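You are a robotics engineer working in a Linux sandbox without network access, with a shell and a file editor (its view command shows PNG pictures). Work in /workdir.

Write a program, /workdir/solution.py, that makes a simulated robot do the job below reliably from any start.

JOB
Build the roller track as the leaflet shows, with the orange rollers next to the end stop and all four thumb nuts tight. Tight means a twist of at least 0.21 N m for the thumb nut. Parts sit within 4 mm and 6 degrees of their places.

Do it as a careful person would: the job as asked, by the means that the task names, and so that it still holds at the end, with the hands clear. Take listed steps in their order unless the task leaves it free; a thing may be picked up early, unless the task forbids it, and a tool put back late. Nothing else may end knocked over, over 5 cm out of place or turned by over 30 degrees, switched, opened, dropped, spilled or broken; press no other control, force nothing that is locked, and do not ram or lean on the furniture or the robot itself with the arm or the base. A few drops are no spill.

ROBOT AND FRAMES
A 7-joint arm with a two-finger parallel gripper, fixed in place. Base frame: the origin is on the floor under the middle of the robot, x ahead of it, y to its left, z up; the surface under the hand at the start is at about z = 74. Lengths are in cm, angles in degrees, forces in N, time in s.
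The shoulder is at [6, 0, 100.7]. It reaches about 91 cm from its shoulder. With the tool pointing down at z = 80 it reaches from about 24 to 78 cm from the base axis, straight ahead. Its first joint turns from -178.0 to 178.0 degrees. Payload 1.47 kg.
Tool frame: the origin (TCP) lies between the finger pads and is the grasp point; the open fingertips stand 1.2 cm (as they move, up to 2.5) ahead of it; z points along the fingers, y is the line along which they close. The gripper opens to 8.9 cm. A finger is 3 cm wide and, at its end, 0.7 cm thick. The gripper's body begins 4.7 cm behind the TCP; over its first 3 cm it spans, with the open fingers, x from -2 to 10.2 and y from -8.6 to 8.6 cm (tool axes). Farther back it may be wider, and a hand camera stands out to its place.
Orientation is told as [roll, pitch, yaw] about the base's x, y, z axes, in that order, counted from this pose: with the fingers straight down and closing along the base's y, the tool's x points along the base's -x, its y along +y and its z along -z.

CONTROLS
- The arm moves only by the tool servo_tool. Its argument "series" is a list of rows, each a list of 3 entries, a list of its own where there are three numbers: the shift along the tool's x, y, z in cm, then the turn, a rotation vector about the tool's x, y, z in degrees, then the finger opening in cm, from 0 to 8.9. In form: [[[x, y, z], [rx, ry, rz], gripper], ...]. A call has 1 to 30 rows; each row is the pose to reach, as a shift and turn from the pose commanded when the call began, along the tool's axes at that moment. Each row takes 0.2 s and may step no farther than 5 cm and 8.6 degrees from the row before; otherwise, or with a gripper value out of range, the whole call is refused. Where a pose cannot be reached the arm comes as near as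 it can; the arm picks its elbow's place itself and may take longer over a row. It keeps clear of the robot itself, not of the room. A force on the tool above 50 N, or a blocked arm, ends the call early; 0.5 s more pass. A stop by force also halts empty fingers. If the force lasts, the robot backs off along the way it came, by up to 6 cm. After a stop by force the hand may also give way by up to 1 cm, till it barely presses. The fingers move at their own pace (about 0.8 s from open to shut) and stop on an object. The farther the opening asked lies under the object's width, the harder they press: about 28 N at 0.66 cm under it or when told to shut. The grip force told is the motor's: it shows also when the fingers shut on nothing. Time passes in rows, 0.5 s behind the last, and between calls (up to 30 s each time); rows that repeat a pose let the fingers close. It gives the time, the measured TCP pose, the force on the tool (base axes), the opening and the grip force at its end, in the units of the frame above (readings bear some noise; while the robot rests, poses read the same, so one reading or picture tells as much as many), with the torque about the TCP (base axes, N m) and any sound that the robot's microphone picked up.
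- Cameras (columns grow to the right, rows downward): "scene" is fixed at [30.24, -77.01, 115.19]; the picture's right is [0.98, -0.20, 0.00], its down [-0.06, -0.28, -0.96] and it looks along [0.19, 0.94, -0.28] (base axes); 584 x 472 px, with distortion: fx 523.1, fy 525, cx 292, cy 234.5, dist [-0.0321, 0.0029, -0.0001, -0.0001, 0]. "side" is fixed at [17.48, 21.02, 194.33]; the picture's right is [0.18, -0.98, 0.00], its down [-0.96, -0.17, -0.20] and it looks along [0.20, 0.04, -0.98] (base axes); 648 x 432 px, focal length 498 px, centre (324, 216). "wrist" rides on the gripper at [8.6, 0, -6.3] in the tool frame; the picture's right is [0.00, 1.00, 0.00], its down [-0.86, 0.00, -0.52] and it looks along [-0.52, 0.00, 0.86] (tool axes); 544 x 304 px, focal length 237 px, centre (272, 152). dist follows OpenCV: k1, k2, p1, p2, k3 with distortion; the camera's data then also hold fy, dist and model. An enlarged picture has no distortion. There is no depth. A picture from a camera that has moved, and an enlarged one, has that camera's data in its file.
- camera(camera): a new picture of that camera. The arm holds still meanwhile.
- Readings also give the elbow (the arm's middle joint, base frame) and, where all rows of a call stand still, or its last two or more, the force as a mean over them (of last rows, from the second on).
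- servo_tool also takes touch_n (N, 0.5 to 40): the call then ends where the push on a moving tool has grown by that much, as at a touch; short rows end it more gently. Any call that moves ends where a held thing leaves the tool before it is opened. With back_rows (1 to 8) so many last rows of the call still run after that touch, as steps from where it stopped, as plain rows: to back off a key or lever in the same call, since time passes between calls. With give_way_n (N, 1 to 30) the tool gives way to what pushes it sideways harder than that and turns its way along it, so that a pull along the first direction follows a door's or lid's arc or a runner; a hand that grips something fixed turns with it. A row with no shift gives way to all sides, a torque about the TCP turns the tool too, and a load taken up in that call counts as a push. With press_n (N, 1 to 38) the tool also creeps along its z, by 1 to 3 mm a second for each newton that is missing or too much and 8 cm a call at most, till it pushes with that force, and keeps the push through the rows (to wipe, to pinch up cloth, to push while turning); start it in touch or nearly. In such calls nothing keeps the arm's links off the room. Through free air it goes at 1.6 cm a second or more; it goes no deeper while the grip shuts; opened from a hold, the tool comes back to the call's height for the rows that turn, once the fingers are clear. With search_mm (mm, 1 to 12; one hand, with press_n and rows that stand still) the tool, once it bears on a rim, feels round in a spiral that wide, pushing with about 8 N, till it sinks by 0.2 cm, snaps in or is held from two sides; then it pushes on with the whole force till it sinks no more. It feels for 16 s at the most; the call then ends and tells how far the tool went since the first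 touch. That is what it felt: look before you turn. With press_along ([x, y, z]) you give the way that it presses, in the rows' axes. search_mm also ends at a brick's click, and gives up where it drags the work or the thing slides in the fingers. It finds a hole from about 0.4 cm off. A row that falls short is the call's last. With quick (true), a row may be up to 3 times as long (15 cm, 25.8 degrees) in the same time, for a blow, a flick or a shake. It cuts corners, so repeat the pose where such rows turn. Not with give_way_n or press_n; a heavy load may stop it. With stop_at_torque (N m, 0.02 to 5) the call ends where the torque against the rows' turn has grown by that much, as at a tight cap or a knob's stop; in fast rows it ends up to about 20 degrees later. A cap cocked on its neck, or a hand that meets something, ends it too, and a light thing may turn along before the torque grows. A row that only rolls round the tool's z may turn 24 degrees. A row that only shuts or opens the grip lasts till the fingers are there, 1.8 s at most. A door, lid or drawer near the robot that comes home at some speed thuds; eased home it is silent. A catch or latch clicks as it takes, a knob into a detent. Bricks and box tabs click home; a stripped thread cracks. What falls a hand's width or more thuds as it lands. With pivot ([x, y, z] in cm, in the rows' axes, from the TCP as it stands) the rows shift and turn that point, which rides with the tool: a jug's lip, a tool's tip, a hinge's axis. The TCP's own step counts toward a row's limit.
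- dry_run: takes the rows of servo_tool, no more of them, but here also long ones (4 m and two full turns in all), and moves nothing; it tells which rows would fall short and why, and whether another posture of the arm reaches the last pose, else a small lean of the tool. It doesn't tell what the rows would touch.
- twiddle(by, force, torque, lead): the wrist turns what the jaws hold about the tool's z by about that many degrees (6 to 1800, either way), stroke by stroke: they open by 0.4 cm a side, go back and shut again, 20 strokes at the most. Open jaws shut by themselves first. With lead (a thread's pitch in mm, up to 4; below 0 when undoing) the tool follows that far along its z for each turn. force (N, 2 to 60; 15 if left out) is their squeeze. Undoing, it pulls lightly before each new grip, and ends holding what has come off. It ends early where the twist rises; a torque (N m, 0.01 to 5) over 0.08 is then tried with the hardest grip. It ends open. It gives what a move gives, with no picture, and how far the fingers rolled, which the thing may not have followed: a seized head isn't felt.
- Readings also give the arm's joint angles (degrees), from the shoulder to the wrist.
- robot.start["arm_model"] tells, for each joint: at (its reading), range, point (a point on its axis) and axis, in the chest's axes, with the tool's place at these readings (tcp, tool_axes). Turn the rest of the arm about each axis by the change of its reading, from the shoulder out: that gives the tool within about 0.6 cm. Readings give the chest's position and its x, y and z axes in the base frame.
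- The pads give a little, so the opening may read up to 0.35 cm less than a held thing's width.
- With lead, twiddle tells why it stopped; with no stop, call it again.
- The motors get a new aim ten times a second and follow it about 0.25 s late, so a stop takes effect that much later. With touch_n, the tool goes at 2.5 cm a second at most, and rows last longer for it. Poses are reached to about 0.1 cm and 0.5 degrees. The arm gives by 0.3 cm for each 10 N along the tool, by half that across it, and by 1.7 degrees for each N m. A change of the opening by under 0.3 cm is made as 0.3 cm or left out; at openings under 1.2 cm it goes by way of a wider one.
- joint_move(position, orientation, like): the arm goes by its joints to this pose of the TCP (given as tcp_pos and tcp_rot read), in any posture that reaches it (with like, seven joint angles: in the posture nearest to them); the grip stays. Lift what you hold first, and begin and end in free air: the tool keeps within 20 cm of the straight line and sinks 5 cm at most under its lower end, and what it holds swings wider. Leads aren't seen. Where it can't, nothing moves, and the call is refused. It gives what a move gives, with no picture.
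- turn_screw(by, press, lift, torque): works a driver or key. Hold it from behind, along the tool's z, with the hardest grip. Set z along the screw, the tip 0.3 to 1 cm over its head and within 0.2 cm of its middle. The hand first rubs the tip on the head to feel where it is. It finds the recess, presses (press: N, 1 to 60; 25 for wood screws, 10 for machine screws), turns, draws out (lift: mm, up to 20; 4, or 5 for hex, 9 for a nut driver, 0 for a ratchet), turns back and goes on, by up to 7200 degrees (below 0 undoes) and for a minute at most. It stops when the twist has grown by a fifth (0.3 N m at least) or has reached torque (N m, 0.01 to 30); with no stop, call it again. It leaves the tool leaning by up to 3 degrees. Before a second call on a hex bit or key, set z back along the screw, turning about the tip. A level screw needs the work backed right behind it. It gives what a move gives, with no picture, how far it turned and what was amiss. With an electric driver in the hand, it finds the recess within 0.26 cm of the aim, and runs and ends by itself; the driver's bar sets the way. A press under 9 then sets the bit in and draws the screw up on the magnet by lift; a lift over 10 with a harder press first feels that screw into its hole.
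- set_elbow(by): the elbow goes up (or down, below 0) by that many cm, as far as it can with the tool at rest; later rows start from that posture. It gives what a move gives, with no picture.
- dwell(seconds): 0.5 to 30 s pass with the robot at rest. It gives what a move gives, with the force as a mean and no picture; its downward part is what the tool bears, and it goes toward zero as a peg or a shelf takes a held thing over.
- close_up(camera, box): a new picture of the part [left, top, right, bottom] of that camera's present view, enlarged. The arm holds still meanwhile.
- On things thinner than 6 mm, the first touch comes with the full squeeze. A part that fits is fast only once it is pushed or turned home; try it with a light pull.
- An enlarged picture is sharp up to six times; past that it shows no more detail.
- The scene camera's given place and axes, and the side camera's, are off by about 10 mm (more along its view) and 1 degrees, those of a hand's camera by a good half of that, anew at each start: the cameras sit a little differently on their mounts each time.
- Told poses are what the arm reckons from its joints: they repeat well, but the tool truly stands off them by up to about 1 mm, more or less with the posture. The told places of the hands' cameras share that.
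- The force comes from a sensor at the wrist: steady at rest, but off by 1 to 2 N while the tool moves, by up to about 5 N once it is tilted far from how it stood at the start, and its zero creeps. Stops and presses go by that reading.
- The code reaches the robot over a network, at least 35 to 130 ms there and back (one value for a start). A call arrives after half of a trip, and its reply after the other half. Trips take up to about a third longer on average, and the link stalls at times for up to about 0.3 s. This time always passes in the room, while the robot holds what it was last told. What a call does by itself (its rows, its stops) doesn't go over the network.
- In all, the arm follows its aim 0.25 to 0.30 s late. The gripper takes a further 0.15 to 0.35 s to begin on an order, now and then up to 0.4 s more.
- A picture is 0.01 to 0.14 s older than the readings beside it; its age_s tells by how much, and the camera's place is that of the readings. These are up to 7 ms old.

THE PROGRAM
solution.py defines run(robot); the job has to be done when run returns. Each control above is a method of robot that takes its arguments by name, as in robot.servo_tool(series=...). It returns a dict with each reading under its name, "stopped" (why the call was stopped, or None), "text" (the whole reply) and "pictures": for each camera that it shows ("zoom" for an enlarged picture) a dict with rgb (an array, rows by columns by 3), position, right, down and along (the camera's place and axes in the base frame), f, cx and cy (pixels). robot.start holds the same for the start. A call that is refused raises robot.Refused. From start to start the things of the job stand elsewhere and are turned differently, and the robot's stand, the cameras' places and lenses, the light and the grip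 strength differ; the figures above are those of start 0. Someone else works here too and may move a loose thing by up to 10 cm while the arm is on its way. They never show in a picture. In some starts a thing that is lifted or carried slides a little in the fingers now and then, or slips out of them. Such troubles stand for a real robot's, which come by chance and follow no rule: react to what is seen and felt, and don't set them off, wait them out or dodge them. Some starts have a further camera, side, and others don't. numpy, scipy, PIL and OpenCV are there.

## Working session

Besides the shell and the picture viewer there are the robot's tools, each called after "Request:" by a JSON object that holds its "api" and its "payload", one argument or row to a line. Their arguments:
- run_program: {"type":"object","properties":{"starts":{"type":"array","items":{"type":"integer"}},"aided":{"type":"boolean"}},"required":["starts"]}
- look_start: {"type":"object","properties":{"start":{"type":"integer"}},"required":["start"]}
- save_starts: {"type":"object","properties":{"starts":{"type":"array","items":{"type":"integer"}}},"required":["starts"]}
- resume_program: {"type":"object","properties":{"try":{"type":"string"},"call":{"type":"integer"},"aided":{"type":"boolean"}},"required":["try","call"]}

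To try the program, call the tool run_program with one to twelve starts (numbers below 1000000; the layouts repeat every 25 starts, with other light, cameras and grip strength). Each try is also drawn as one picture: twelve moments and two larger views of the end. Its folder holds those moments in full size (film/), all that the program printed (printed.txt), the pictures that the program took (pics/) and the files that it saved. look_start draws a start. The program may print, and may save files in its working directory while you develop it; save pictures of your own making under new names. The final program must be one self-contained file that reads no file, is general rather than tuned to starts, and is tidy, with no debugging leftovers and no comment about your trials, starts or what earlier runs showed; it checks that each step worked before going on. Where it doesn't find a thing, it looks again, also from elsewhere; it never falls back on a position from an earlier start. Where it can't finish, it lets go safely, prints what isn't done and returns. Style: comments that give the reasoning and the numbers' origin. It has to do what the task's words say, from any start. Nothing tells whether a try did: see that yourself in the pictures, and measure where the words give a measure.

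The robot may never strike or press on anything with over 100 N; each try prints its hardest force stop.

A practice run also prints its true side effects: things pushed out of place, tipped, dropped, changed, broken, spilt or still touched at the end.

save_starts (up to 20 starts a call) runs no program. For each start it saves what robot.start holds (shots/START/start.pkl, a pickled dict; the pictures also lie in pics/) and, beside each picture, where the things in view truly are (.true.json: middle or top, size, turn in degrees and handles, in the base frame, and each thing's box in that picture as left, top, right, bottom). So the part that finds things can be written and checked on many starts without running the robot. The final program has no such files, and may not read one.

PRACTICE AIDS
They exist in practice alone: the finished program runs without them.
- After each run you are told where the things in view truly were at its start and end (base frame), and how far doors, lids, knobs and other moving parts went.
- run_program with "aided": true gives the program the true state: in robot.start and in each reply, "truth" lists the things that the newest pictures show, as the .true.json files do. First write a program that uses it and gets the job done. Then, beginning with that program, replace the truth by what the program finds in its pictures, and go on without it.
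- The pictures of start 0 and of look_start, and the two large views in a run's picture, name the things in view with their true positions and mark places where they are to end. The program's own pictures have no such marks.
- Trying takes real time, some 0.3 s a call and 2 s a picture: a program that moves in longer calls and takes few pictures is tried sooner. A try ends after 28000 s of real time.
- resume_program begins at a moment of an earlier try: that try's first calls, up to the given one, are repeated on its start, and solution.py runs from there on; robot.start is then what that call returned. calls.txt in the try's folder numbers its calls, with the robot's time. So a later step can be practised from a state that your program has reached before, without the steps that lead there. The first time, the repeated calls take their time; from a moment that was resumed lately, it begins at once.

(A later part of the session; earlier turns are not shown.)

Request:
{"api": "run_program", "payload": {
  "starts": [250,251,252,253,254,255,256,257,258,259,260,261],
  "aided": true
}}

```text
start 250: the program ran to its end; ended at 1371 s after 787 calls; force stops 0; side effects: none; picture: runs/067_start250/film.png
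truly, at the start (base frame, cm): slotted side rail middle [22.8, 70.9, 75.8], turned 40.0 degrees; guide bar middle [25.1, 54.0, 74.8], turned 46.0 degrees; slotted side rail middle [26.9, 48.7, 75.8], turned 47.0 degrees; guide bar middle [22.5, 60.8, 74.8], turned 44.0 degrees; steel roller middle [69.9, -10.3, 76.2], turned 0.0 degrees; steel roller middle [74.0, -0.3, 76.2], turned 0.0 degrees; steel roller middle [76.1, 4.6, 76.2], turned 0.0 degrees; steel roller middle [80.2, 14.6, 76.2], turned 0.0 degrees; brake roller middle [71.9, -5.3, 76.2], turned 0.0 degrees; brake roller middle [78.1, 9.6, 76.2], turned 0.0 degrees; spacer sleeve middle [20.8, 28.8, 75.5], turned -58.0 degrees; spacer sleeve middle [37.2, 15.3, 75.5], turned -129.0 degrees; spacer sleeve middle [34.8, 25.6, 75.5], turned 39.0 degrees; spacer sleeve middle [54.3, 6.1, 75.5], turned -62.0 degrees; end stop middle [47.7, 7.7, 77.1], turned -44.0 degrees; thumb nut middle [20.0, 34.0, 74.8], turned 136.0 degrees
truly, at the end (base frame, cm): slotted side rail middle [45.3, 25.5, 76.6], turned -45.0 degrees; guide bar middle [57.3, 37.5, 82.2], turned -45.0 degrees; slotted side rail middle [57.4, 37.5, 76.6], turned -45.0 degrees; guide bar middle [45.3, 25.5, 82.2], turned -45.0 degrees; steel roller middle [43.3, 39.6, 77.5], turned -45.0 degrees; steel roller middle [46.5, 36.4, 77.5], turned -45.0 degrees; steel roller middle [49.7, 33.0, 77.5], turned -45.0 degrees; steel roller middle [53.0, 29.9, 77.5], turned -45.0 degrees; brake roller middle [56.1, 26.5, 77.5], turned -45.0 degrees; brake roller middle [59.5, 23.3, 77.5], turned -45.0 degrees; spacer sleeve middle [46.7, 48.1, 79.9], turned -69.0 degrees; spacer sleeve middle [67.9, 26.9, 79.9], turned -98.0 degrees; spacer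 sleeve middle [34.7, 36.1, 79.9], turned 38.0 degrees; spacer sleeve middle [55.9, 14.8, 79.9], turned -34.0 degrees; end stop middle [61.9, 20.8, 77.9], turned -45.0 degrees; thumb nut middle [67.9, 26.9, 84.5], turned 23.0 degrees
[456] ['heard: thud']
[456] Trouble: stopped in row 15: the held thing left the tool; the commanded pose is now the measured one
[540] Trouble: the arm fell short
[552] Trouble: the arm fell short
[600] Trouble: the arm fell short
[651] Trouble: the arm fell short
[700] Trouble: the arm fell short
[787] The track is built; its nuts bear 0.30, 0.30, 0.30, 0.30 N m.

start 251: the program ran to its end; ended at 961 s after 503 calls; force stops 0; side effects: none; picture: runs/067_start251/film.png
truly, at the start (base frame, cm): slotted side rail middle [62.5, 18.5, 75.8], turned 0.0 degrees; guide bar middle [60.8, 31.6, 74.8], turned 0.0 degrees; slotted side rail middle [59.9, 23.7, 75.8], turned 6.0 degrees; guide bar middle [60.3, 36.6, 74.8], turned 1.0 degrees; steel roller middle [54.6, -42.2, 76.2], turned 0.0 degrees; steel roller middle [65.4, -42.1, 76.2], turned 0.0 degrees; steel roller middle [70.8, -42.0, 76.2], turned 0.0 degrees; steel roller middle [81.6, -41.9, 76.2], turned 0.0 degrees; brake roller middle [60.0, -42.1, 76.2], turned 0.0 degrees; brake roller middle [76.2, -42.0, 76.2], turned 0.0 degrees; spacer sleeve middle [51.7, -5.8, 75.5], turned -60.0 degrees; spacer sleeve middle [54.1, 10.8, 75.5], turned 81.0 degrees; spacer sleeve middle [48.5, -16.9, 75.5], turned -112.0 degrees; spacer sleeve middle [52.0, -27.8, 75.5], turned -49.0 degrees; end stop middle [49.8, -11.7, 77.1], turned -97.0 degrees; thumb nut middle [46.5, 11.3, 74.8], turned -57.0 degrees
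truly, at the end (base frame, cm): slotted side rail middle [60.0, -4.0, 76.6], turned -90.0 degrees; guide bar middle [77.0, -4.1, 82.2], turned -90.0 degrees; slotted side rail middle [77.0, -4.0, 76.6], turned -90.0 degrees; guide bar middle [60.1, -4.0, 82.2], turned -90.0 degrees; steel roller middle [68.5, 7.5, 77.5], turned -90.0 degrees; steel roller middle [68.5, 2.9, 77.5], turned -90.0 degrees; steel roller middle [68.6, -1.7, 77.5], turned -90.0 degrees; steel roller middle [68.6, -6.3, 77.5], turned -90.0 degrees; brake roller middle [68.4, -10.9, 77.5], turned -90.0 degrees; brake roller middle [68.6, -15.5, 77.5], turned -90.0 degrees; spacer sleeve middle [77.0, -19.0, 79.9], turned -125.0 degrees; spacer sleeve middle [60.0, 11.0, 79.9], turned 81.0 degrees; spacer sleeve middle [77.0, 11.0, 79.9], turned -65.0 degrees; spacer sleeve middle [60.0, -19.0, 79.9], turned -36.0 degrees; end stop middle [68.5, -19.0, 77.9], turned -90.0 degrees; thumb nut middle [77.0, -19.0, 84.5], turned -102.0 degrees
[503] The track is built; its nuts bear 0.30, 0.30, 0.30, 0.30 N m.

start 252: the program ran to its end; ended at 965 s after 497 calls; force stops 0; side effects: none; picture: runs/067_start252/film.png
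truly, at the start (base frame, cm): slotted side rail middle [63.1, 14.5, 75.8], turned 179.0 degrees; guide bar middle [62.5, 25.2, 74.8], turned 0.0 degrees; slotted side rail middle [63.3, 19.2, 75.8], turned 0.0 degrees; guide bar middle [58.5, 38.4, 74.8], turned 146.0 degrees; steel roller middle [49.4, -44.7, 76.2], turned 0.0 degrees; steel roller middle [60.2, -45.5, 76.2], turned 0.0 degrees; steel roller middle [65.6, -45.8, 76.2], turned 0.0 degrees; steel roller middle [76.4, -46.5, 76.2], turned 0.0 degrees; brake roller middle [54.8, -45.1, 76.2], turned 0.0 degrees; brake roller middle [71.0, -46.2, 76.2], turned 0.0 degrees; spacer sleeve middle [50.9, 7.5, 75.5], turned -76.0 degrees; spacer sleeve middle [42.7, -10.1, 75.5], turned 160.0 degrees; spacer sleeve middle [51.3, -26.2, 75.5], turned 17.0 degrees; spacer sleeve middle [54.9, -8.9, 75.5], turned 0.0 degrees; end stop middle [50.0, -31.8, 77.1], turned -91.0 degrees; thumb nut middle [53.4, -1.2, 74.8], turned -147.0 degrees
truly, at the end (base frame, cm): slotted side rail middle [77.0, -9.0, 76.6], turned 90.0 degrees; guide bar middle [77.0, -9.0, 82.2], turned -90.0 degrees; slotted side rail middle [59.9, -9.1, 76.6], turned -90.0 degrees; guide bar middle [60.0, -9.0, 82.2], turned 90.0 degrees; steel roller middle [68.5, 2.5, 77.5], turned -90.0 degrees; steel roller middle [68.4, -2.1, 77.5], turned -90.0 degrees; steel roller middle [68.6, -6.7, 77.5], turned -90.0 degrees; steel roller middle [68.5, -11.3, 77.5], turned -90.0 degrees; brake roller middle [68.5, -15.9, 77.5], turned -90.0 degrees; brake roller middle [68.5, -20.6, 77.5], turned -90.0 degrees; spacer sleeve middle [77.0, -24.0, 79.9], turned -151.0 degrees; spacer sleeve middle [77.0, 6.0, 79.9], turned -125.0 degrees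; spacer sleeve middle [60.0, -24.0, 79.9], turned 32.0 degrees; spacer sleeve middle [60.0, 6.0, 79.9], turned 21.0 degrees; end stop middle [68.5, -24.1, 77.9], turned -90.0 degrees; thumb nut middle [60.0, 6.0, 84.5], turned -179.0 degrees
[497] The track is built; its nuts bear 0.30, 0.30, 0.30, 0.30 N m.

start 253: the program ran to its end; ended at 917 s after 508 calls; force stops 0; side effects: none; picture: runs/067_start253/film.png
truly, at the start (base frame, cm): slotted side rail middle [71.2, 29.6, 75.8], turned -1.0 degrees; guide bar middle [64.0, 40.4, 74.8], turned 0.0 degrees; slotted side rail middle [75.9, 34.7, 75.8], turned -179.0 degrees; guide bar middle [68.5, 51.9, 74.8], turned 28.0 degrees; steel roller middle [56.9, -33.2, 76.2], turned 0.0 degrees; steel roller middle [67.6, -31.7, 76.2], turned 0.0 degrees; steel roller middle [73.0, -31.0, 76.2], turned 0.0 degrees; steel roller middle [83.7, -29.5, 76.2], turned 0.0 degrees; brake roller middle [62.3, -32.4, 76.2], turned 0.0 degrees; brake roller middle [78.4, -30.2, 76.2], turned 0.0 degrees; spacer sleeve middle [48.1, -3.0, 75.5], turned -176.0 degrees; spacer sleeve middle [61.7, -15.6, 75.5], turned 156.0 degrees; spacer sleeve middle [59.9, 23.7, 75.5], turned 38.0 degrees; spacer sleeve middle [68.4, -14.5, 75.5], turned -103.0 degrees; end stop middle [55.3, -11.1, 77.1], turned 11.0 degrees; thumb nut middle [51.8, 23.1, 74.8], turned 15.0 degrees
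truly, at the end (base frame, cm): slotted side rail middle [82.0, 6.0, 76.6], turned 90.0 degrees; guide bar middle [82.1, 5.9, 82.2], turned 90.0 degrees; slotted side rail middle [65.0, 5.9, 76.6], turned -90.0 degrees; guide bar middle [64.9, 6.0, 82.2], turned 90.0 degrees; steel roller middle [73.5, 17.4, 77.5], turned -90.0 degrees; steel roller middle [73.6, 12.8, 77.5], turned -90.0 degrees; steel roller middle [73.4, 8.2, 77.5], turned -89.0 degrees; steel roller middle [73.5, 3.7, 77.5], turned -90.0 degrees; brake roller middle [73.4, -0.9, 77.5], turned -90.0 degrees; brake roller middle [73.5, -5.6, 77.5], turned -90.0 degrees; spacer sleeve middle [82.0, 21.0, 79.9], turned -115.0 degrees; spacer sleeve middle [82.0, -9.1, 79.9], turned 141.0 degrees; spacer sleeve middle [65.1, 20.9, 79.9], turned 38.0 degrees; spacer sleeve middle [65.0, -9.1, 79.9], turned -37.0 degrees; end stop middle [73.5, -9.1, 77.9], turned 90.0 degrees; thumb nut middle [65.0, 21.0, 84.5], turned 67.0 degrees
[508] The track is built; its nuts bear 0.30, 0.30, 0.30, 0.30 N m.

start 254: the program ran to its end; ended at 944 s after 511 calls; force stops 0; side effects: none; picture: runs/067_start254/film.png
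truly, at the start (base frame, cm): slotted side rail middle [60.7, 8.7, 75.8], turned 6.0 degrees; guide bar middle [62.6, 20.0, 74.8], turned 1.0 degrees; slotted side rail middle [70.5, 15.5, 75.8], turned 0.0 degrees; guide bar middle [63.8, 26.3, 74.8], turned -7.0 degrees; steel roller middle [49.4, -53.4, 76.2], turned 0.0 degrees; steel roller middle [60.1, -51.9, 76.2], turned 0.0 degrees; steel roller middle [65.4, -51.1, 76.2], turned 0.0 degrees; steel roller middle [76.1, -49.6, 76.2], turned 0.0 degrees; brake roller middle [54.7, -52.6, 76.2], turned 0.0 degrees; brake roller middle [70.8, -50.3, 76.2], turned 0.0 degrees; spacer sleeve middle [48.3, -10.5, 75.5], turned 86.0 degrees; spacer sleeve middle [42.4, -2.8, 75.5], turned 151.0 degrees; spacer sleeve middle [54.7, -3.2, 75.5], turned -63.0 degrees; spacer sleeve middle [53.0, -33.5, 75.5], turned 9.0 degrees; end stop middle [49.9, -27.1, 77.1], turned 75.0 degrees; thumb nut middle [47.9, 1.1, 74.8], turned 143.0 degrees
truly, at the end (base frame, cm): slotted side rail middle [77.1, -14.0, 76.6], turned 90.0 degrees; guide bar middle [77.1, -13.9, 82.2], turned 90.0 degrees; slotted side rail middle [60.0, -14.0, 76.6], turned -90.0 degrees; guide bar middle [60.0, -13.9, 82.2], turned -90.0 degrees; steel roller middle [68.5, -2.5, 77.5], turned -90.0 degrees; steel roller middle [68.6, -7.1, 77.5], turned -90.0 degrees; steel roller middle [68.6, -11.8, 77.5], turned 90.0 degrees; steel roller middle [68.6, -16.3, 77.5], turned -90.0 degrees; brake roller middle [68.6, -20.9, 77.5], turned -90.0 degrees; brake roller middle [68.5, -25.6, 77.5], turned -90.0 degrees; spacer sleeve middle [77.0, -29.0, 79.9], turned 25.0 degrees; spacer sleeve middle [77.0, 1.0, 79.9], turned -149.0 degrees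; spacer sleeve middle [60.0, 1.0, 79.9], turned -64.0 degrees; spacer sleeve middle [60.0, -29.0, 79.9], turned 23.0 degrees; end stop middle [68.6, -29.0, 77.9], turned 90.0 degrees; thumb nut middle [77.0, 1.0, 84.5], turned 68.0 degrees
[511] The track is built; its nuts bear 0.30, 0.30, 0.30, 0.30 N m.

start 255: the program ran to its end; ended at 964 s after 514 calls; force stops 0; side effects: none; picture: runs/067_start255/film.png
truly, at the start (base frame, cm): slotted side rail middle [63.1, 14.7, 75.8], turned 178.0 degrees; guide bar middle [62.5, 40.1, 74.8], turned 172.0 degrees; slotted side rail middle [55.8, 20.2, 75.8], turned 1.0 degrees; guide bar middle [72.6, 29.0, 74.8], turned 0.0 degrees; steel roller middle [51.3, -37.6, 76.2], turned 0.0 degrees; steel roller middle [62.0, -39.0, 76.2], turned 0.0 degrees; steel roller middle [67.4, -39.7, 76.2], turned 0.0 degrees; steel roller middle [78.1, -41.2, 76.2], turned 0.0 degrees; brake roller middle [56.7, -38.3, 76.2], turned 0.0 degrees; brake roller middle [72.7, -40.5, 76.2], turned 0.0 degrees; spacer sleeve middle [51.4, 32.5, 75.5], turned 109.0 degrees; spacer sleeve middle [48.9, 8.5, 75.5], turned -21.0 degrees; spacer sleeve middle [42.7, -38.5, 75.5], turned 176.0 degrees; spacer sleeve middle [40.6, -19.0, 75.5], turned 94.0 degrees; end stop middle [45.5, -23.5, 77.1], turned 0.0 degrees; thumb nut middle [42.2, 9.6, 74.8], turned -162.0 degrees
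truly, at the end (base frame, cm): slotted side rail middle [55.0, -9.0, 76.6], turned 90.0 degrees; guide bar middle [72.0, -9.1, 82.2], turned 90.0 degrees; slotted side rail middle [72.0, -9.0, 76.6], turned -90.0 degrees; guide bar middle [54.9, -9.0, 82.2], turned -90.0 degrees; steel roller middle [63.7, 2.5, 77.5], turned -90.0 degrees; steel roller middle [63.6, -2.1, 77.5], turned -90.0 degrees; steel roller middle [63.7, -6.7, 77.5], turned -90.0 degrees; steel roller middle [63.7, -11.2, 77.5], turned -90.0 degrees; brake roller middle [63.7, -15.9, 77.5], turned -90.0 degrees; brake roller middle [63.7, -20.5, 77.5], turned -90.0 degrees; spacer sleeve middle [54.9, -24.0, 79.9], turned 63.0 degrees; spacer sleeve middle [72.0, -24.0, 79.9], turned -36.0 degrees; spacer sleeve middle [55.0, 6.0, 79.9], turned -139.0 degrees; spacer sleeve middle [72.0, 6.0, 79.9], turned 122.0 degrees; end stop middle [63.5, -24.1, 77.9], turned 90.0 degrees; thumb nut middle [72.0, 6.0, 84.5], turned -86.0 degrees
[296] Trouble: the sleeve is no longer where it was
[514] The track is built; its nuts bear 0.30, 0.30, 0.30, 0.30 N m.

start 256: the program ran to its end; ended at 897 s after 494 calls; force stops 0; side effects: none; picture: runs/067_start256/film.png
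truly, at the start (base frame, cm): slotted side rail middle [59.5, 25.6, 75.8], turned -4.0 degrees; guide bar middle [63.2, 36.2, 74.8], turned 3.0 degrees; slotted side rail middle [69.6, 48.4, 75.8], turned -172.0 degrees; guide bar middle [63.9, 41.8, 74.8], turned 1.0 degrees; steel roller middle [54.5, -41.6, 76.2], turned 0.0 degrees; steel roller middle [64.3, -37.0, 76.2], turned 0.0 degrees; steel roller middle [69.2, -34.7, 76.2], turned 0.0 degrees; steel roller middle [79.0, -30.2, 76.2], turned 0.0 degrees; brake roller middle [59.4, -39.3, 76.2], turned 0.0 degrees; brake roller middle [74.1, -32.5, 76.2], turned 0.0 degrees; spacer sleeve middle [45.4, -7.0, 75.5], turned 116.0 degrees; spacer sleeve middle [59.8, 30.8, 75.5], turned 27.0 degrees; spacer sleeve middle [55.0, 19.2, 75.5], turned -170.0 degrees; spacer sleeve middle [53.0, 0.0, 75.5], turned -4.0 degrees; end stop middle [52.2, -15.0, 77.1], turned -22.0 degrees; thumb nut middle [50.6, 17.1, 74.8], turned -97.0 degrees
truly, at the end (base frame, cm): slotted side rail middle [77.1, 1.0, 76.6], turned 90.0 degrees; guide bar middle [77.1, 1.0, 82.2], turned 90.0 degrees; slotted side rail middle [60.0, 1.0, 76.6], turned -90.0 degrees; guide bar middle [60.1, 1.0, 82.2], turned 90.0 degrees; steel roller middle [68.6, 12.5, 77.5], turned -90.0 degrees; steel roller middle [68.5, 7.9, 77.5], turned -90.0 degrees; steel roller middle [68.6, 3.3, 77.5], turned -90.0 degrees; steel roller middle [68.7, -1.3, 77.5], turned -90.0 degrees; brake roller middle [68.5, -5.9, 77.5], turned -90.0 degrees; brake roller middle [68.5, -10.5, 77.5], turned -90.0 degrees; spacer sleeve middle [77.1, 16.0, 79.9], turned 174.0 degrees; spacer sleeve middle [60.1, -14.0, 79.9], turned -18.0 degrees; spacer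 sleeve middle [60.1, 16.0, 79.9], turned -170.0 degrees; spacer sleeve middle [77.1, -14.0, 79.9], turned -20.0 degrees; end stop middle [68.5, -14.1, 77.9], turned -90.0 degrees; thumb nut middle [60.0, -14.0, 84.5], turned 144.0 degrees
[373] Trouble: the bar is no longer where it was
[494] The track is built; its nuts bear 0.30, 0.30, 0.30, 0.30 N m.

start 257: the program ran to its end; ended at 914 s after 486 calls; force stops 0; side effects: none; picture: runs/067_start257/film.png
truly, at the start (base frame, cm): slotted side rail middle [18.0, 66.9, 75.8], turned 48.0 degrees; guide bar middle [25.6, 51.6, 74.8], turned 38.0 degrees; slotted side rail middle [27.2, 43.2, 75.8], turned 47.0 degrees; guide bar middle [25.7, 62.9, 74.8], turned 45.0 degrees; steel roller middle [67.8, -11.0, 76.2], turned 0.0 degrees; steel roller middle [72.7, -1.4, 76.2], turned 0.0 degrees; steel roller middle [75.2, 3.4, 76.2], turned 0.0 degrees; steel roller middle [80.2, 13.0, 76.2], turned 0.0 degrees; brake roller middle [70.3, -6.2, 76.2], turned 0.0 degrees; brake roller middle [77.7, 8.2, 76.2], turned 0.0 degrees; spacer sleeve middle [45.5, 14.6, 75.5], turned -28.0 degrees; spacer sleeve middle [29.5, 28.9, 75.5], turned -52.0 degrees; spacer sleeve middle [40.4, 21.6, 75.5], turned -167.0 degrees; spacer sleeve middle [64.0, 14.5, 75.5], turned -33.0 degrees; end stop middle [50.8, 5.0, 77.1], turned 63.0 degrees; thumb nut middle [28.7, 35.1, 74.8], turned -144.0 degrees
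truly, at the end (base frame, cm): slotted side rail middle [45.3, 25.5, 76.6], turned -45.0 degrees; guide bar middle [57.3, 37.6, 82.2], turned -45.0 degrees; slotted side rail middle [57.3, 37.5, 76.6], turned -45.0 degrees; guide bar middle [45.2, 25.6, 82.2], turned -45.0 degrees; steel roller middle [43.2, 39.7, 77.5], turned -45.0 degrees; steel roller middle [46.4, 36.4, 77.5], turned -45.0 degrees; steel roller middle [49.6, 33.2, 77.5], turned -45.0 degrees; steel roller middle [53.0, 30.0, 77.5], turned -45.0 degrees; brake roller middle [56.2, 26.6, 77.5], turned -45.0 degrees; brake roller middle [59.4, 23.4, 77.5], turned -45.0 degrees; spacer sleeve middle [34.6, 36.1, 79.9], turned -24.0 degrees; spacer sleeve middle [46.7, 48.1, 79.9], turned -21.0 degrees; spacer sleeve middle [67.9, 26.9, 79.9], turned -172.0 degrees; spacer sleeve middle [55.8, 14.9, 79.9], turned 7.0 degrees; end stop middle [61.8, 20.9, 77.9], turned 135.0 degrees; thumb nut middle [55.9, 14.9, 84.5], turned -38.0 degrees
[486] The track is built; its nuts bear 0.30, 0.30, 0.30, 0.30 N m.

start 258: the program ran to its end; ended at 950 s after 498 calls; force stops 0; side effects: none; picture: runs/067_start258/film.png
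truly, at the start (base frame, cm): slotted side rail middle [58.9, 24.7, 75.8], turned 178.0 degrees; guide bar middle [64.2, 35.4, 74.8], turned 1.0 degrees; slotted side rail middle [68.5, 29.6, 75.8], turned 2.0 degrees; guide bar middle [57.9, 40.7, 74.8], turned 1.0 degrees; steel roller middle [53.2, -33.7, 76.2], turned 180.0 degrees; steel roller middle [63.8, -35.7, 76.2], turned 180.0 degrees; steel roller middle [69.1, -36.7, 76.2], turned 180.0 degrees; steel roller middle [79.7, -38.7, 76.2], turned 180.0 degrees; brake roller middle [58.5, -34.7, 76.2], turned 180.0 degrees; brake roller middle [74.4, -37.7, 76.2], turned 180.0 degrees; spacer sleeve middle [47.3, 46.3, 75.5], turned 41.0 degrees; spacer sleeve middle [49.6, -2.7, 75.5], turned 48.0 degrees; spacer sleeve middle [45.2, -11.2, 75.5], turned 55.0 degrees; spacer sleeve middle [55.3, -20.1, 75.5], turned -76.0 degrees; end stop middle [41.1, -26.4, 77.1], turned 147.0 degrees; thumb nut middle [39.8, 19.1, 74.8], turned -79.0 degrees
truly, at the end (base frame, cm): slotted side rail middle [72.0, 1.0, 76.6], turned -90.0 degrees; guide bar middle [55.0, 0.9, 82.2], turned 90.0 degrees; slotted side rail middle [55.0, 1.0, 76.6], turned 90.0 degrees; guide bar middle [72.0, 1.0, 82.2], turned 90.0 degrees; steel roller middle [63.6, 12.6, 77.5], turned -90.0 degrees; steel roller middle [63.6, 7.9, 77.5], turned -90.0 degrees; steel roller middle [63.6, 3.3, 77.5], turned -90.0 degrees; steel roller middle [63.6, -1.3, 77.5], turned -90.0 degrees; brake roller middle [63.6, -5.9, 77.5], turned -90.0 degrees; brake roller middle [63.6, -10.5, 77.5], turned -90.0 degrees; spacer sleeve middle [54.9, -14.0, 79.9], turned -19.0 degrees; spacer sleeve middle [72.0, -14.0, 79.9], turned 37.0 degrees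; spacer sleeve middle [72.0, 15.9, 79.9], turned 80.0 degrees; spacer sleeve middle [55.0, 16.0, 79.9], turned -5.0 degrees; end stop middle [63.5, -14.0, 77.9], turned -90.0 degrees; thumb nut middle [55.0, 16.0, 84.5], turned -22.0 degrees
[498] The track is built; its nuts bear 0.30, 0.30, 0.30, 0.30 N m.

start 259: the program ran to its end; ended at 1256 s after 772 calls; force stops 0; side effects: none; picture: runs/067_start259/film.png
truly, at the start (base frame, cm): slotted side rail middle [60.7, 12.1, 75.8], turned 1.0 degrees; guide bar middle [65.2, 43.5, 74.8], turned 13.0 degrees; slotted side rail middle [62.7, 19.6, 75.8], turned 0.0 degrees; guide bar middle [54.8, 32.6, 74.8], turned -179.0 degrees; steel roller middle [47.3, -43.0, 76.2], turned 0.0 degrees; steel roller middle [58.0, -42.5, 76.2], turned 0.0 degrees; steel roller middle [63.4, -42.2, 76.2], turned 0.0 degrees; steel roller middle [74.2, -41.7, 76.2], turned 0.0 degrees; brake roller middle [52.6, -42.8, 76.2], turned 0.0 degrees; brake roller middle [68.8, -41.9, 76.2], turned 0.0 degrees; spacer sleeve middle [46.1, -10.7, 75.5], turned -143.0 degrees; spacer sleeve middle [74.1, 26.4, 75.5], turned -170.0 degrees; spacer sleeve middle [58.1, -29.8, 75.5], turned 133.0 degrees; spacer sleeve middle [40.7, -6.0, 75.5], turned -50.0 degrees; end stop middle [43.8, -21.1, 77.1], turned -174.0 degrees; thumb nut middle [40.7, 13.2, 74.8], turned 167.0 degrees
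truly, at the end (base frame, cm): slotted side rail middle [72.0, -9.1, 76.6], turned -90.0 degrees; guide bar middle [65.2, 43.5, 74.8], turned 13.0 degrees; slotted side rail middle [55.0, -9.0, 76.6], turned -90.0 degrees; guide bar middle [54.8, 32.6, 74.8], turned -179.0 degrees; steel roller middle [63.5, 2.5, 77.5], turned -90.0 degrees; steel roller middle [63.5, -2.1, 77.5], turned -90.0 degrees; steel roller middle [63.5, -6.7, 77.5], turned -90.0 degrees; steel roller middle [63.4, -11.3, 77.5], turned -90.0 degrees; brake roller middle [63.5, -15.9, 77.5], turned -90.0 degrees; brake roller middle [63.5, -20.5, 77.5], turned -90.0 degrees; spacer sleeve middle [72.0, -24.0, 79.9], turned 158.0 degrees; spacer sleeve middle [55.1, 6.0, 79.9], turned 174.0 degrees; spacer sleeve middle [55.4, -28.2, 74.9], turned -149.0 degrees; spacer sleeve middle [72.0, 6.0, 79.9], turned 37.0 degrees; end stop middle [63.4, -24.0, 77.9], turned -90.0 degrees; thumb nut middle [40.7, 13.2, 74.8], turned 167.0 degrees
[78] ['heard: thud']
[78] Trouble: stopped in row 21: the held thing left the tool; the commanded pose is now the measured one
FALLEN none cpu74 [(array([-5.17,  0.87,  1.76]), -68.0, 0)]
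[326] ['heard: thud']
[326] Trouble: stopped in row 23: the held thing left the tool; the commanded pose is now the measured one
[375] ['heard: thud']
[375] Trouble: stopped in row 30: the held thing left the tool; the commanded pose is now the measured one
[435] ['heard: thud']
[435] Trouble: stopped in row 19: the held thing left the tool; the commanded pose is now the measured one
[510] Trouble: stopped in row 6: the held thing left the tool; the commanded pose is now the measured one
[595] Trouble: the sleeve cannot be gripped as its place needs
[602] Trouble: the sleeve cannot be gripped as its place needs
[644] Trouble: the sleeve cannot be gripped as its place needs
[679] Trouble: it found no way there; nothing moved
[723] Trouble: the sleeve cannot be gripped as its place needs
[768] Trouble: the sleeve cannot be gripped as its place needs
[768] Stopped: six tries at one step have failed
[771] Not done: fit sleeve, fit bar, fit bar, fit nut, fit nut, fit nut, fit nut

start 260: the program ran to its end; ended at 1066 s after 589 calls; force stops 0; side effects: none; picture: runs/067_start260/film.png
truly, at the start (base frame, cm): slotted side rail middle [56.8, 26.7, 75.8], turned 1.0 degrees; guide bar middle [52.5, 40.2, 74.8], turned 0.0 degrees; slotted side rail middle [56.9, 33.9, 75.8], turned -7.0 degrees; guide bar middle [49.1, 54.6, 74.8], turned 39.0 degrees; steel roller middle [37.0, -30.4, 76.2], turned 0.0 degrees; steel roller middle [47.8, -29.2, 76.2], turned 0.0 degrees; steel roller middle [53.1, -28.6, 76.2], turned 0.0 degrees; steel roller middle [63.9, -27.4, 76.2], turned 0.0 degrees; brake roller middle [42.4, -29.8, 76.2], turned 0.0 degrees; brake roller middle [58.5, -28.0, 76.2], turned 0.0 degrees; spacer sleeve middle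 [40.6, 9.4, 75.5], turned -91.0 degrees; spacer sleeve middle [34.6, 7.1, 75.5], turned -53.0 degrees; spacer sleeve middle [52.8, -15.5, 75.5], turned 125.0 degrees; spacer sleeve middle [40.6, 4.3, 75.5], turned 139.0 degrees; end stop middle [42.4, -10.2, 77.1], turned -154.0 degrees; thumb nut middle [35.7, 27.5, 74.8], turned 156.0 degrees
truly, at the end (base frame, cm): slotted side rail middle [67.0, 6.0, 76.6], turned 90.0 degrees; guide bar middle [67.0, 6.0, 82.2], turned 90.0 degrees; slotted side rail middle [49.9, 6.1, 76.6], turned 90.0 degrees; guide bar middle [50.0, 6.0, 82.2], turned 90.0 degrees; steel roller middle [58.6, 17.5, 77.5], turned -90.0 degrees; steel roller middle [58.6, 13.0, 77.5], turned -90.0 degrees; steel roller middle [58.6, 8.4, 77.5], turned -90.0 degrees; steel roller middle [58.6, 3.8, 77.5], turned -90.0 degrees; brake roller middle [58.4, -0.9, 77.5], turned -90.0 degrees; brake roller middle [58.5, -5.5, 77.5], turned -90.0 degrees; spacer sleeve middle [50.0, 20.9, 79.9], turned -80.0 degrees; spacer sleeve middle [67.0, 21.0, 79.9], turned -53.0 degrees; spacer sleeve middle [50.0, -9.0, 79.9], turned 170.0 degrees; spacer sleeve middle [67.0, -9.0, 79.9], turned 120.0 degrees; end stop middle [58.5, -9.0, 77.9], turned -90.0 degrees; thumb nut middle [49.9, -9.0, 84.5], turned 22.0 degrees
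[283] Trouble: the sleeve is no longer where it was
[290] Trouble: the sleeve is not where it was
[480] Trouble: stopped in row 5: the held thing left the tool; the commanded pose is now the measured one
[589] The track is built; its nuts bear 0.30, 0.30, 0.30, 0.30 N m.

start 261: the program ran to its end; ended at 1234 s after 666 calls; force stops 0; side effects: none; picture: runs/067_start261/film.png
truly, at the start (base frame, cm): slotted side rail middle [55.1, 8.0, 75.8], turned -3.0 degrees; guide bar middle [51.8, 20.1, 74.8], turned 0.0 degrees; slotted side rail middle [59.5, 14.6, 75.8], turned 6.0 degrees; guide bar middle [61.8, 29.7, 74.8], turned 173.0 degrees; steel roller middle [45.3, -45.3, 76.2], turned 0.0 degrees; steel roller middle [55.6, -48.7, 76.2], turned 0.0 degrees; steel roller middle [60.7, -50.3, 76.2], turned 0.0 degrees; steel roller middle [71.0, -53.7, 76.2], turned 0.0 degrees; brake roller middle [50.4, -47.0, 76.2], turned 0.0 degrees; brake roller middle [65.8, -52.0, 76.2], turned 0.0 degrees; spacer sleeve middle [36.4, -19.9, 75.5], turned 122.0 degrees; spacer sleeve middle [37.6, -14.7, 75.5], turned -85.0 degrees; spacer sleeve middle [60.3, -34.7, 75.5], turned 44.0 degrees; spacer sleeve middle [33.7, -38.1, 75.5], turned 56.0 degrees; end stop middle [37.3, -31.9, 77.1], turned -86.0 degrees; thumb nut middle [42.8, -2.2, 74.8], turned 21.0 degrees
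truly, at the end (base frame, cm): slotted side rail middle [67.1, -14.1, 76.6], turned -90.0 degrees; guide bar middle [67.1, -14.0, 82.2], turned -90.0 degrees; slotted side rail middle [50.1, -14.0, 76.6], turned -90.0 degrees; guide bar middle [50.1, -14.0, 82.2], turned 90.0 degrees; steel roller middle [58.5, -2.5, 77.5], turned -90.0 degrees; steel roller middle [58.5, -7.1, 77.5], turned -90.0 degrees; steel roller middle [58.6, -11.8, 77.5], turned -90.0 degrees; steel roller middle [58.5, -16.3, 77.5], turned -90.0 degrees; brake roller middle [58.5, -21.0, 77.5], turned -90.0 degrees; brake roller middle [58.5, -25.6, 77.5], turned -90.0 degrees; spacer sleeve middle [67.0, -29.1, 79.9], turned 143.0 degrees; spacer sleeve middle [67.0, 1.0, 79.9], turned -67.0 degrees; spacer sleeve middle [50.0, -29.1, 79.9], turned 97.0 degrees; spacer sleeve middle [50.1, 1.0, 79.9], turned 110.0 degrees; end stop middle [58.5, -29.1, 77.9], turned -90.0 degrees; thumb nut middle [67.0, 1.0, 84.5], turned 50.0 degrees
[262] Trouble: the end stop is not where it was
FALLEN none cpu7 [(array([ 17.86, -21.21,   2.27]), -86.0, 0)]
[319] Trouble: the end stop is not where it was
[498] Trouble: the bar is no longer where it was
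[505] Trouble: the bar is not where it was
FALLEN none cpu17 [(array([-36.74,  10.09,  -0.03]), 176.0, 0)]
[666] The track is built; its nuts bear 0.30, 0.30, 0.30, 0.30 N m.
```

```bash
cd /workdir; awk '/STATE 3[01][0-9]/{p=1} p' runs/067_start259/log.txt | grep -v -E "^RECOG" | grep -n -E "====|PLAN|ERRAND|left the tool|SAY|INSPECT|MEASURE|g2[0-9]\.[0-9]" | cut -c1-230 | head -90
```

```text
4:PLAN sleeve at [ -2.94 -22.89   0.7 ] p-0 tip[ 0.   0.  -0.5] r0/0 sw-5/-5 o3.2 cpu0.9
6:MEASURE sleeve loose [-0.01  0.05  0.  ] [0. 0. 0.] q1.00 TRUE[ 0.16  0.03 -0.04] yaw-50.0 tilt0
9:  #324 t622 servo 4  p[ -2.97 -22.87   2.66] F[0.4, 0.0, -0.2] M[0.0, 0.06, 0.01] w1.96 g26.1 J[-22, 1, 12, 154, 0, 25, 5] 
10:INSPECT sleeve [0.04 0.03 0.11] [-0.08 -0.26 -0.  ] q0.99 TRUE[ 0.14 -0.06 -0.02] yaw-50.0 tilt0
11:  #326 t627 servo 30  p[-20.96  -6.14  14.09] F[0.4, 0.6, -0.5] M[-0.08, 0.07, 0.0] w0.0 g18.7 J[-10, 17, 26, 110, -9, 55, 21] heard: thud|stopped in row 23: the held thing left the tool
12:SAY [326] ['heard: thud']
13:SAY [326] Trouble: stopped in row 23: the held thing left the tool; the commanded pose is now the measured one
26:==== sleeve [-15.    8.5   5.1]
31:PLAN sleeve at [  1.72 -17.47   0.7 ] p-0 tip[ 0.   0.  -0.5] r0/0 sw-0/-5 o3.2 cpu0.8
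33:MEASURE sleeve loose [-0.02  0.01  0.  ] [0. 0. 0.] q1.00 TRUE[ 0.14 -0.01 -0.04] yaw-143.0 tilt0
36:  #373 t688 servo 4  p[  1.68 -17.42   2.7 ] F[0.5, 0.4, 0.0] M[-0.06, 0.06, -0.01] w1.96 g26.1 J[-11, 11, -4, 141, 2, 28, -1] 
37:INSPECT sleeve [-0.    0.03  0.04] [-0.04 -0.14 -0.  ] q0.98 TRUE[ 0.12  0.04 -0.06] yaw-143.0 tilt0
38:  #375 t695 servo 30  p[-16.91   5.68  14.04] F[0.4, 0.4, -0.1] M[-0.06, 0.05, 0.0] w0.0 g20.7 J[2, 37, 7, 78, -5, 66, 10] heard: thud|stopped in row 30: the held thing left the tool
39:SAY [375] ['heard: thud']
40:SAY [375] Trouble: stopped in row 30: the held thing left the tool; the commanded pose is now the measured one
45:MEASURE sleeve fitted [-0.4   0.31 -2.51] [ 0.  0. -0.] q0.37 4 TRUE[-6.62  4.26 -4.44] yaw-96.0 tilt0
53:==== sleeve [-15.    8.5   5.1]
61:PLAN sleeve at [-21.03 -10.03   0.7 ] p-0 tip[ 0.   0.  -0.5] r0/0 sw-44/25 o3.2 cpu0.8
63:MEASURE sleeve loose [-0.03  0.03  0.  ] [0. 0. 0.] q1.00 TRUE[ 0.11 -0.06 -0.04] yaw-11.0 tilt0
66:  #433 t769 servo 4  p[-21.05  -9.99   2.72] F[0.6, 0.6, 0.1] M[-0.1, 0.1, 0.0] w1.88 g25.6 J[4, 22, 10, 124, -6, 34, 48] 
67:INSPECT sleeve [0.04 0.03 0.02] [-0.09  0.05  0.  ] q0.96 TRUE[ 0.09 -0.03 -0.09] yaw-6.0 tilt0
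68:  #435 t774 servo 27  p[-18.99   2.42  14.1 ] F[0.4, 0.9, 0.1] M[-0.14, 0.07, 0.0] w0.0 g20.8 J[-2, 31, 15, 88, -8, 62, -15] heard: thud|stopped in row 19: the held thing left the tool
69:SAY [435] ['heard: thud']
70:SAY [435] Trouble: stopped in row 19: the held thing left the tool; the commanded pose is now the measured one
82:==== sleeve [-15.    8.5   5.1]
90:PLAN sleeve at [-20.88  -1.08   0.7 ] p-0 tip[ 0.   0.  -0.5] r0/0 sw-27/-35 o3.2 cpu0.9
92:MEASURE sleeve loose [0.02 0.02 0.  ] [0. 0. 0.] q1.00 TRUE[ 0.16 -0.02 -0.04] yaw50.0 tilt0
95:  #484 t844 servo 4  p[-20.9   -1.09   2.75] F[0.2, 0.2, 0.1] M[-0.02, 0.03, 0.0] w1.84 g26.3 J[8, 34, 4, 103, -3, 43, 29] 
96:INSPECT sleeve [ 0.08  0.02 -0.01] [-0.04 -0.15  0.  ] q0.83 TRUE[ 0.17 -0.09 -0.11] yaw51.0 tilt0
97:  #486 t848 servo 19  p[-15.01   8.47  14.1 ] F[0.3, 0.3, -0.1] M[-0.05, 0.05, 0.0] w1.84 g25.8 J[5, 42, 1, 69, -1, 68, 35] 
99:INSPECT sleeve [-0.03  0.    0.18] [0.06 0.04 0.  ] q0.97 TRUE[ 0.13 -0.    0.12] yaw37.0 tilt0
100:  #489 t850 servo 4  p[-15.05   8.48  13.72] F[0.3, 0.5, -0.3] M[-0.08, 0.04, 0.0] w1.84 g26.7 J[5, 43, 1, 68, 0, 69, 35] 
101:  #490 t854 servo 30 {'touch_n': 5} p[-15.03   8.56  11.52] F[-0.1, 0.4, 0.4] M[-0.06, 0.01, 0.0] w1.84 g25.9 J[5, 44, 0, 70, -1, 66, 36] stopped in row 15: the force on the tool changed by as much as was asked
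102:  #491 t855 servo 5 {'press_n': 7} p[-15.03   8.57  11.52] F[-3.3, 0.3, 7.1] M[-0.07, 0.14, 0.0] w1.84 g26.0 J[5, 44, 0, 70, -1, 66, 36] 
103:INSPECT sleeve [ 0. -0.  0.] [0.05 0.07 0.  ] q0.96 TRUE[ 0.15 -0.12 -0.07] yaw37.0 tilt0
104:  #493 t862 servo 5 {'press_n': 9, 'search_mm': 4} p[-15.02   8.4    6.97] F[0.4, 0.3, 1.0] M[-0.07, 0.09, 0.0] w1.84 g25.6 J[5, 44, 0, 78, 0, 55, 36] the tool went since the first touch: [-0.18, 0.0, -4.56]|stopped in row 5: 
105:  #494 t864 servo 4 {'touch_n': 5} p[-15.     8.48   6.95] F[0.0, 0.7, 1.2] M[-0.11, 0.05, -0.01] w1.84 g26.0 J[5, 47, 0, 73, 0, 60, 36] stopped in row 4: the force on the tool changed by as much as was asked
106:INSPECT sleeve [-0.02 -0.   -0.02] [ 0.05  0.17 -0.  ] q0.76 TRUE[ 0.16 -0.01 -0.09] yaw37.0 tilt0
110:MEASURE sleeve fitted [0.05 0.03 0.05] [0. 0. 0.] q0.94 1 TRUE[ 0.08 -0.04 -0.04] yaw37.0 tilt0
111:==== sleeve [15.   8.5  5.1]
114:PLAN sleeve at [20.77 -5.4   0.7 ] p-0 tip[ 0.   0.  -0.5] r0/0 sw-30/5 o3.2 cpu0.4
116:MEASURE sleeve loose [-0.    0.04  0.  ] [0. 0. 0.] q0.99 TRUE[ 0.07 -0.06 -0.04] yaw133.0 tilt0
119:  #508 t885 servo 4  p[20.72 -5.36  2.7 ] F[0.5, 0.6, 0.1] M[-0.1, 0.07, 0.01] w1.96 g25.6 J[-19, 39, -12, 95, 11, 47, 23] 
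120:INSPECT sleeve [0.01 0.03 0.01] [ 0.06 -0.19  0.  ] q0.90 TRUE[ 0.09 -0.07 -0.08] yaw133.0 tilt0
121:  #510 t886 servo 25  p[20.66 -5.44 14.01] F[0.0, 0.5, -0.5] M[-0.06, 0.03, 0.01] w0.0 g20.9 J[-18, 29, -14, 91, 8, 60, 25] stopped in row 6: the held thing left the tool
122:SAY [510] Trouble: stopped in row 6: the held thing left the tool; the commanded pose is now the measured one
135:==== sleeve [15.   8.5  5.1]
140:PLAN sleeve at [-19.29   1.77   0.7 ] p-0 tip[ 0.   0.  -0.5] r0/0 sw80/5 o3.2 cpu0.4
142:MEASURE sleeve loose [ 0.08 -0.03  0.  ] [0. 0. 0.] q1.00 TRUE[ 0.11 -0.02 -0.04] yaw-96.0 tilt0
145:  #557 t950 servo 4  p[-19.25   1.81   2.73] F[0.3, 0.3, 0.3] M[-0.05, 0.03, 0.0] w2.0 g25.5 J[0, 39, 12, 95, -10, 47, -74] 
146:INSPECT sleeve [ 0.06  0.03 -0.01] [ 0.13 -0.15  0.  ] q0.94 TRUE[ 0.05  0.05 -0.11] yaw-97.0 tilt0
147:  #559 t956 servo 30  p[ 10.12 -14.04  14.19] F[0.5, 0.5, -0.2] M[-0.08, 0.09, -0.01] w2.0 g25.7 J[-16, 6, -8, 123, 1, 51, -46] 
148:  #560 t961 servo 22  p[14.98  8.49 14.18] F[0.3, 0.7, -0.6] M[-0.11, 0.04, 0.0] w2.0 g25.4 J[-15, 57, -11, 44, 10, 80, -8] 
150:INSPECT sleeve [0.02 0.   0.02] [ 0.07 -0.02  0.  ] q0.94 TRUE[ 0.11 -0.01 -0.02] yaw158.0 tilt0
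151:  #563 t963 servo 4  p[14.96  8.48 13.98] F[0.2, 0.6, 0.0] M[-0.09, 0.04, 0.01] w2.0 g26.1 J[-15, 57, -11, 44, 10, 79, -8] 
152:  #564 t970 servo 30 {'touch_n': 5} p[14.97  8.48  8.06] F[0.4, 0.8, 0.2] M[-0.11, 0.07, 0.0] w2.0 g25.9 J[-15, 58, -11, 51, 10, 71, -9] 
153:  #565 t972 servo 8 {'touch_n': 5} p[14.99  8.52  7.13] F[0.1, 0.8, 0.6] M[-0.11, 0.03, 0.0] w2.0 g26.4 J[-15, 59, -11, 52, 10, 70, -9] stopped in row 8: the force on the tool changed by as much as was asked
154:INSPECT sleeve [-0.01  0.01 -0.01] [-0.05 -0.16 -0.  ] q0.80 TRUE[ 0.1   0.02 -0.08] yaw158.0 tilt0
158:MEASURE sleeve fitted [0.04 0.11 0.05] [ 0.  0. -0.] q0.93 1 TRUE[ 0.07 -0.04 -0.04] yaw158.0 tilt0
159:==== sleeve [-15.   -8.5   5.1]
162:PLAN sleeve at [-35.4   10.52   0.7 ] p5 tip[ 0.16  0.   -0.36] r0/0 sw-6/-7 o3.2 cpu0.7
164:MEASURE sleeve loose [ 0.01 -0.02  0.  ] [0. 0. 0.] q1.00 TRUE[ 0.17 -0.04 -0.04] yaw-170.0 tilt0
167:  #579 t995 servo 4  p[-35.37  10.44   2.82] F[0.3, 0.7, 0.4] M[-0.1, 0.03, -0.01] w2.0 g25.9 J[21, 65, 2, 50, -2, 61, 7] 
168:INSPECT sleeve [0.08 0.03 0.01] [-0.18 -0.37 -0.  ] q0.98 TRUE[ 0.21  0.04 -0.03] yaw-170.0 tilt0
169:  #581 t1002 servo 30  p[-15.02  -8.61  14.24] F[0.1, 0.8, 0.2] M[-0.1, 0.02, -0.01] w2.0 g25.8 J[12, 6, -5, 124, 0, 44, 8] 
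171:INSPECT sleeve [-0.  0. -0.] [0.13 0.04 0.  ] q0.96 TRUE[ 0.16  0.01 -0.06] yaw174.0 tilt0
172:  #584 t1003 servo 4  p[-15.08  -8.53  14.03] F[0.4, 0.6, 0.1] M[-0.09, 0.06, -0.01] w2.0 g26.1 J[12, 6, -5, 124, 0, 44, 8] 
173:  #585 t1010 servo 30 {'touch_n': 5} p[-14.96  -8.62   8.1 ] F[0.3, 0.7, 0.4] M[-0.09, 0.06, -0.02] w2.0 g25.7 J[12, 13, -5, 128, 0, 35, 7] 
174:  #586 t1012 servo 8 {'touch_n': 5} p[-14.99  -8.57   7.23] F[0.1, 0.9, 0.5] M[-0.13, 0.04, -0.01] w2.0 g26.2 J[12, 14, -5, 128, 1, 34, 7] stopped in row 7: the force on the tool changed by as much as was asked
175:INSPECT sleeve [-0.02  0.   -0.03] [-0.03 -0.   -0.  ] q0.81 TRUE[ 0.21  0.05 -0.08] yaw174.0 tilt0
179:MEASURE sleeve fitted [0.05 0.05 0.07] [ 0.  0. -0.] q1.00 1 TRUE[ 0.18 -0.03 -0.04] yaw174.0 tilt0
180:==== sleeve [15.  -8.5  5.1]
183:PLAN sleeve NONE cpu0.2
184:PLAN sleeve NONE cpu0.1
185:PLAN sleeve NONE cpu0.2
186:PLAN sleeve NONE cpu0.2
187:PLAN sleeve NONE cpu0.1
188:PLAN sleeve NONE cpu0.2
189:PLAN sleeve NONE cpu0.2
190:PLAN sleeve NONE cpu0.2
191:PLAN sleeve NONE cpu0.1
192:PLAN sleeve NONE cpu0.2
193:PLAN sleeve NONE cpu0.2
194:PLAN sleeve NONE cpu0.1
195:PLAN sleeve NONE cpu0.2
196:PLAN sleeve NONE cpu0.2
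197:PLAN sleeve NONE cpu0.2
198:PLAN sleeve NONE cpu0.2
199:ERRAND sleeve None cpu3.9
201:SAY [595] Trouble: the sleeve cannot be gripped as its place needs
```

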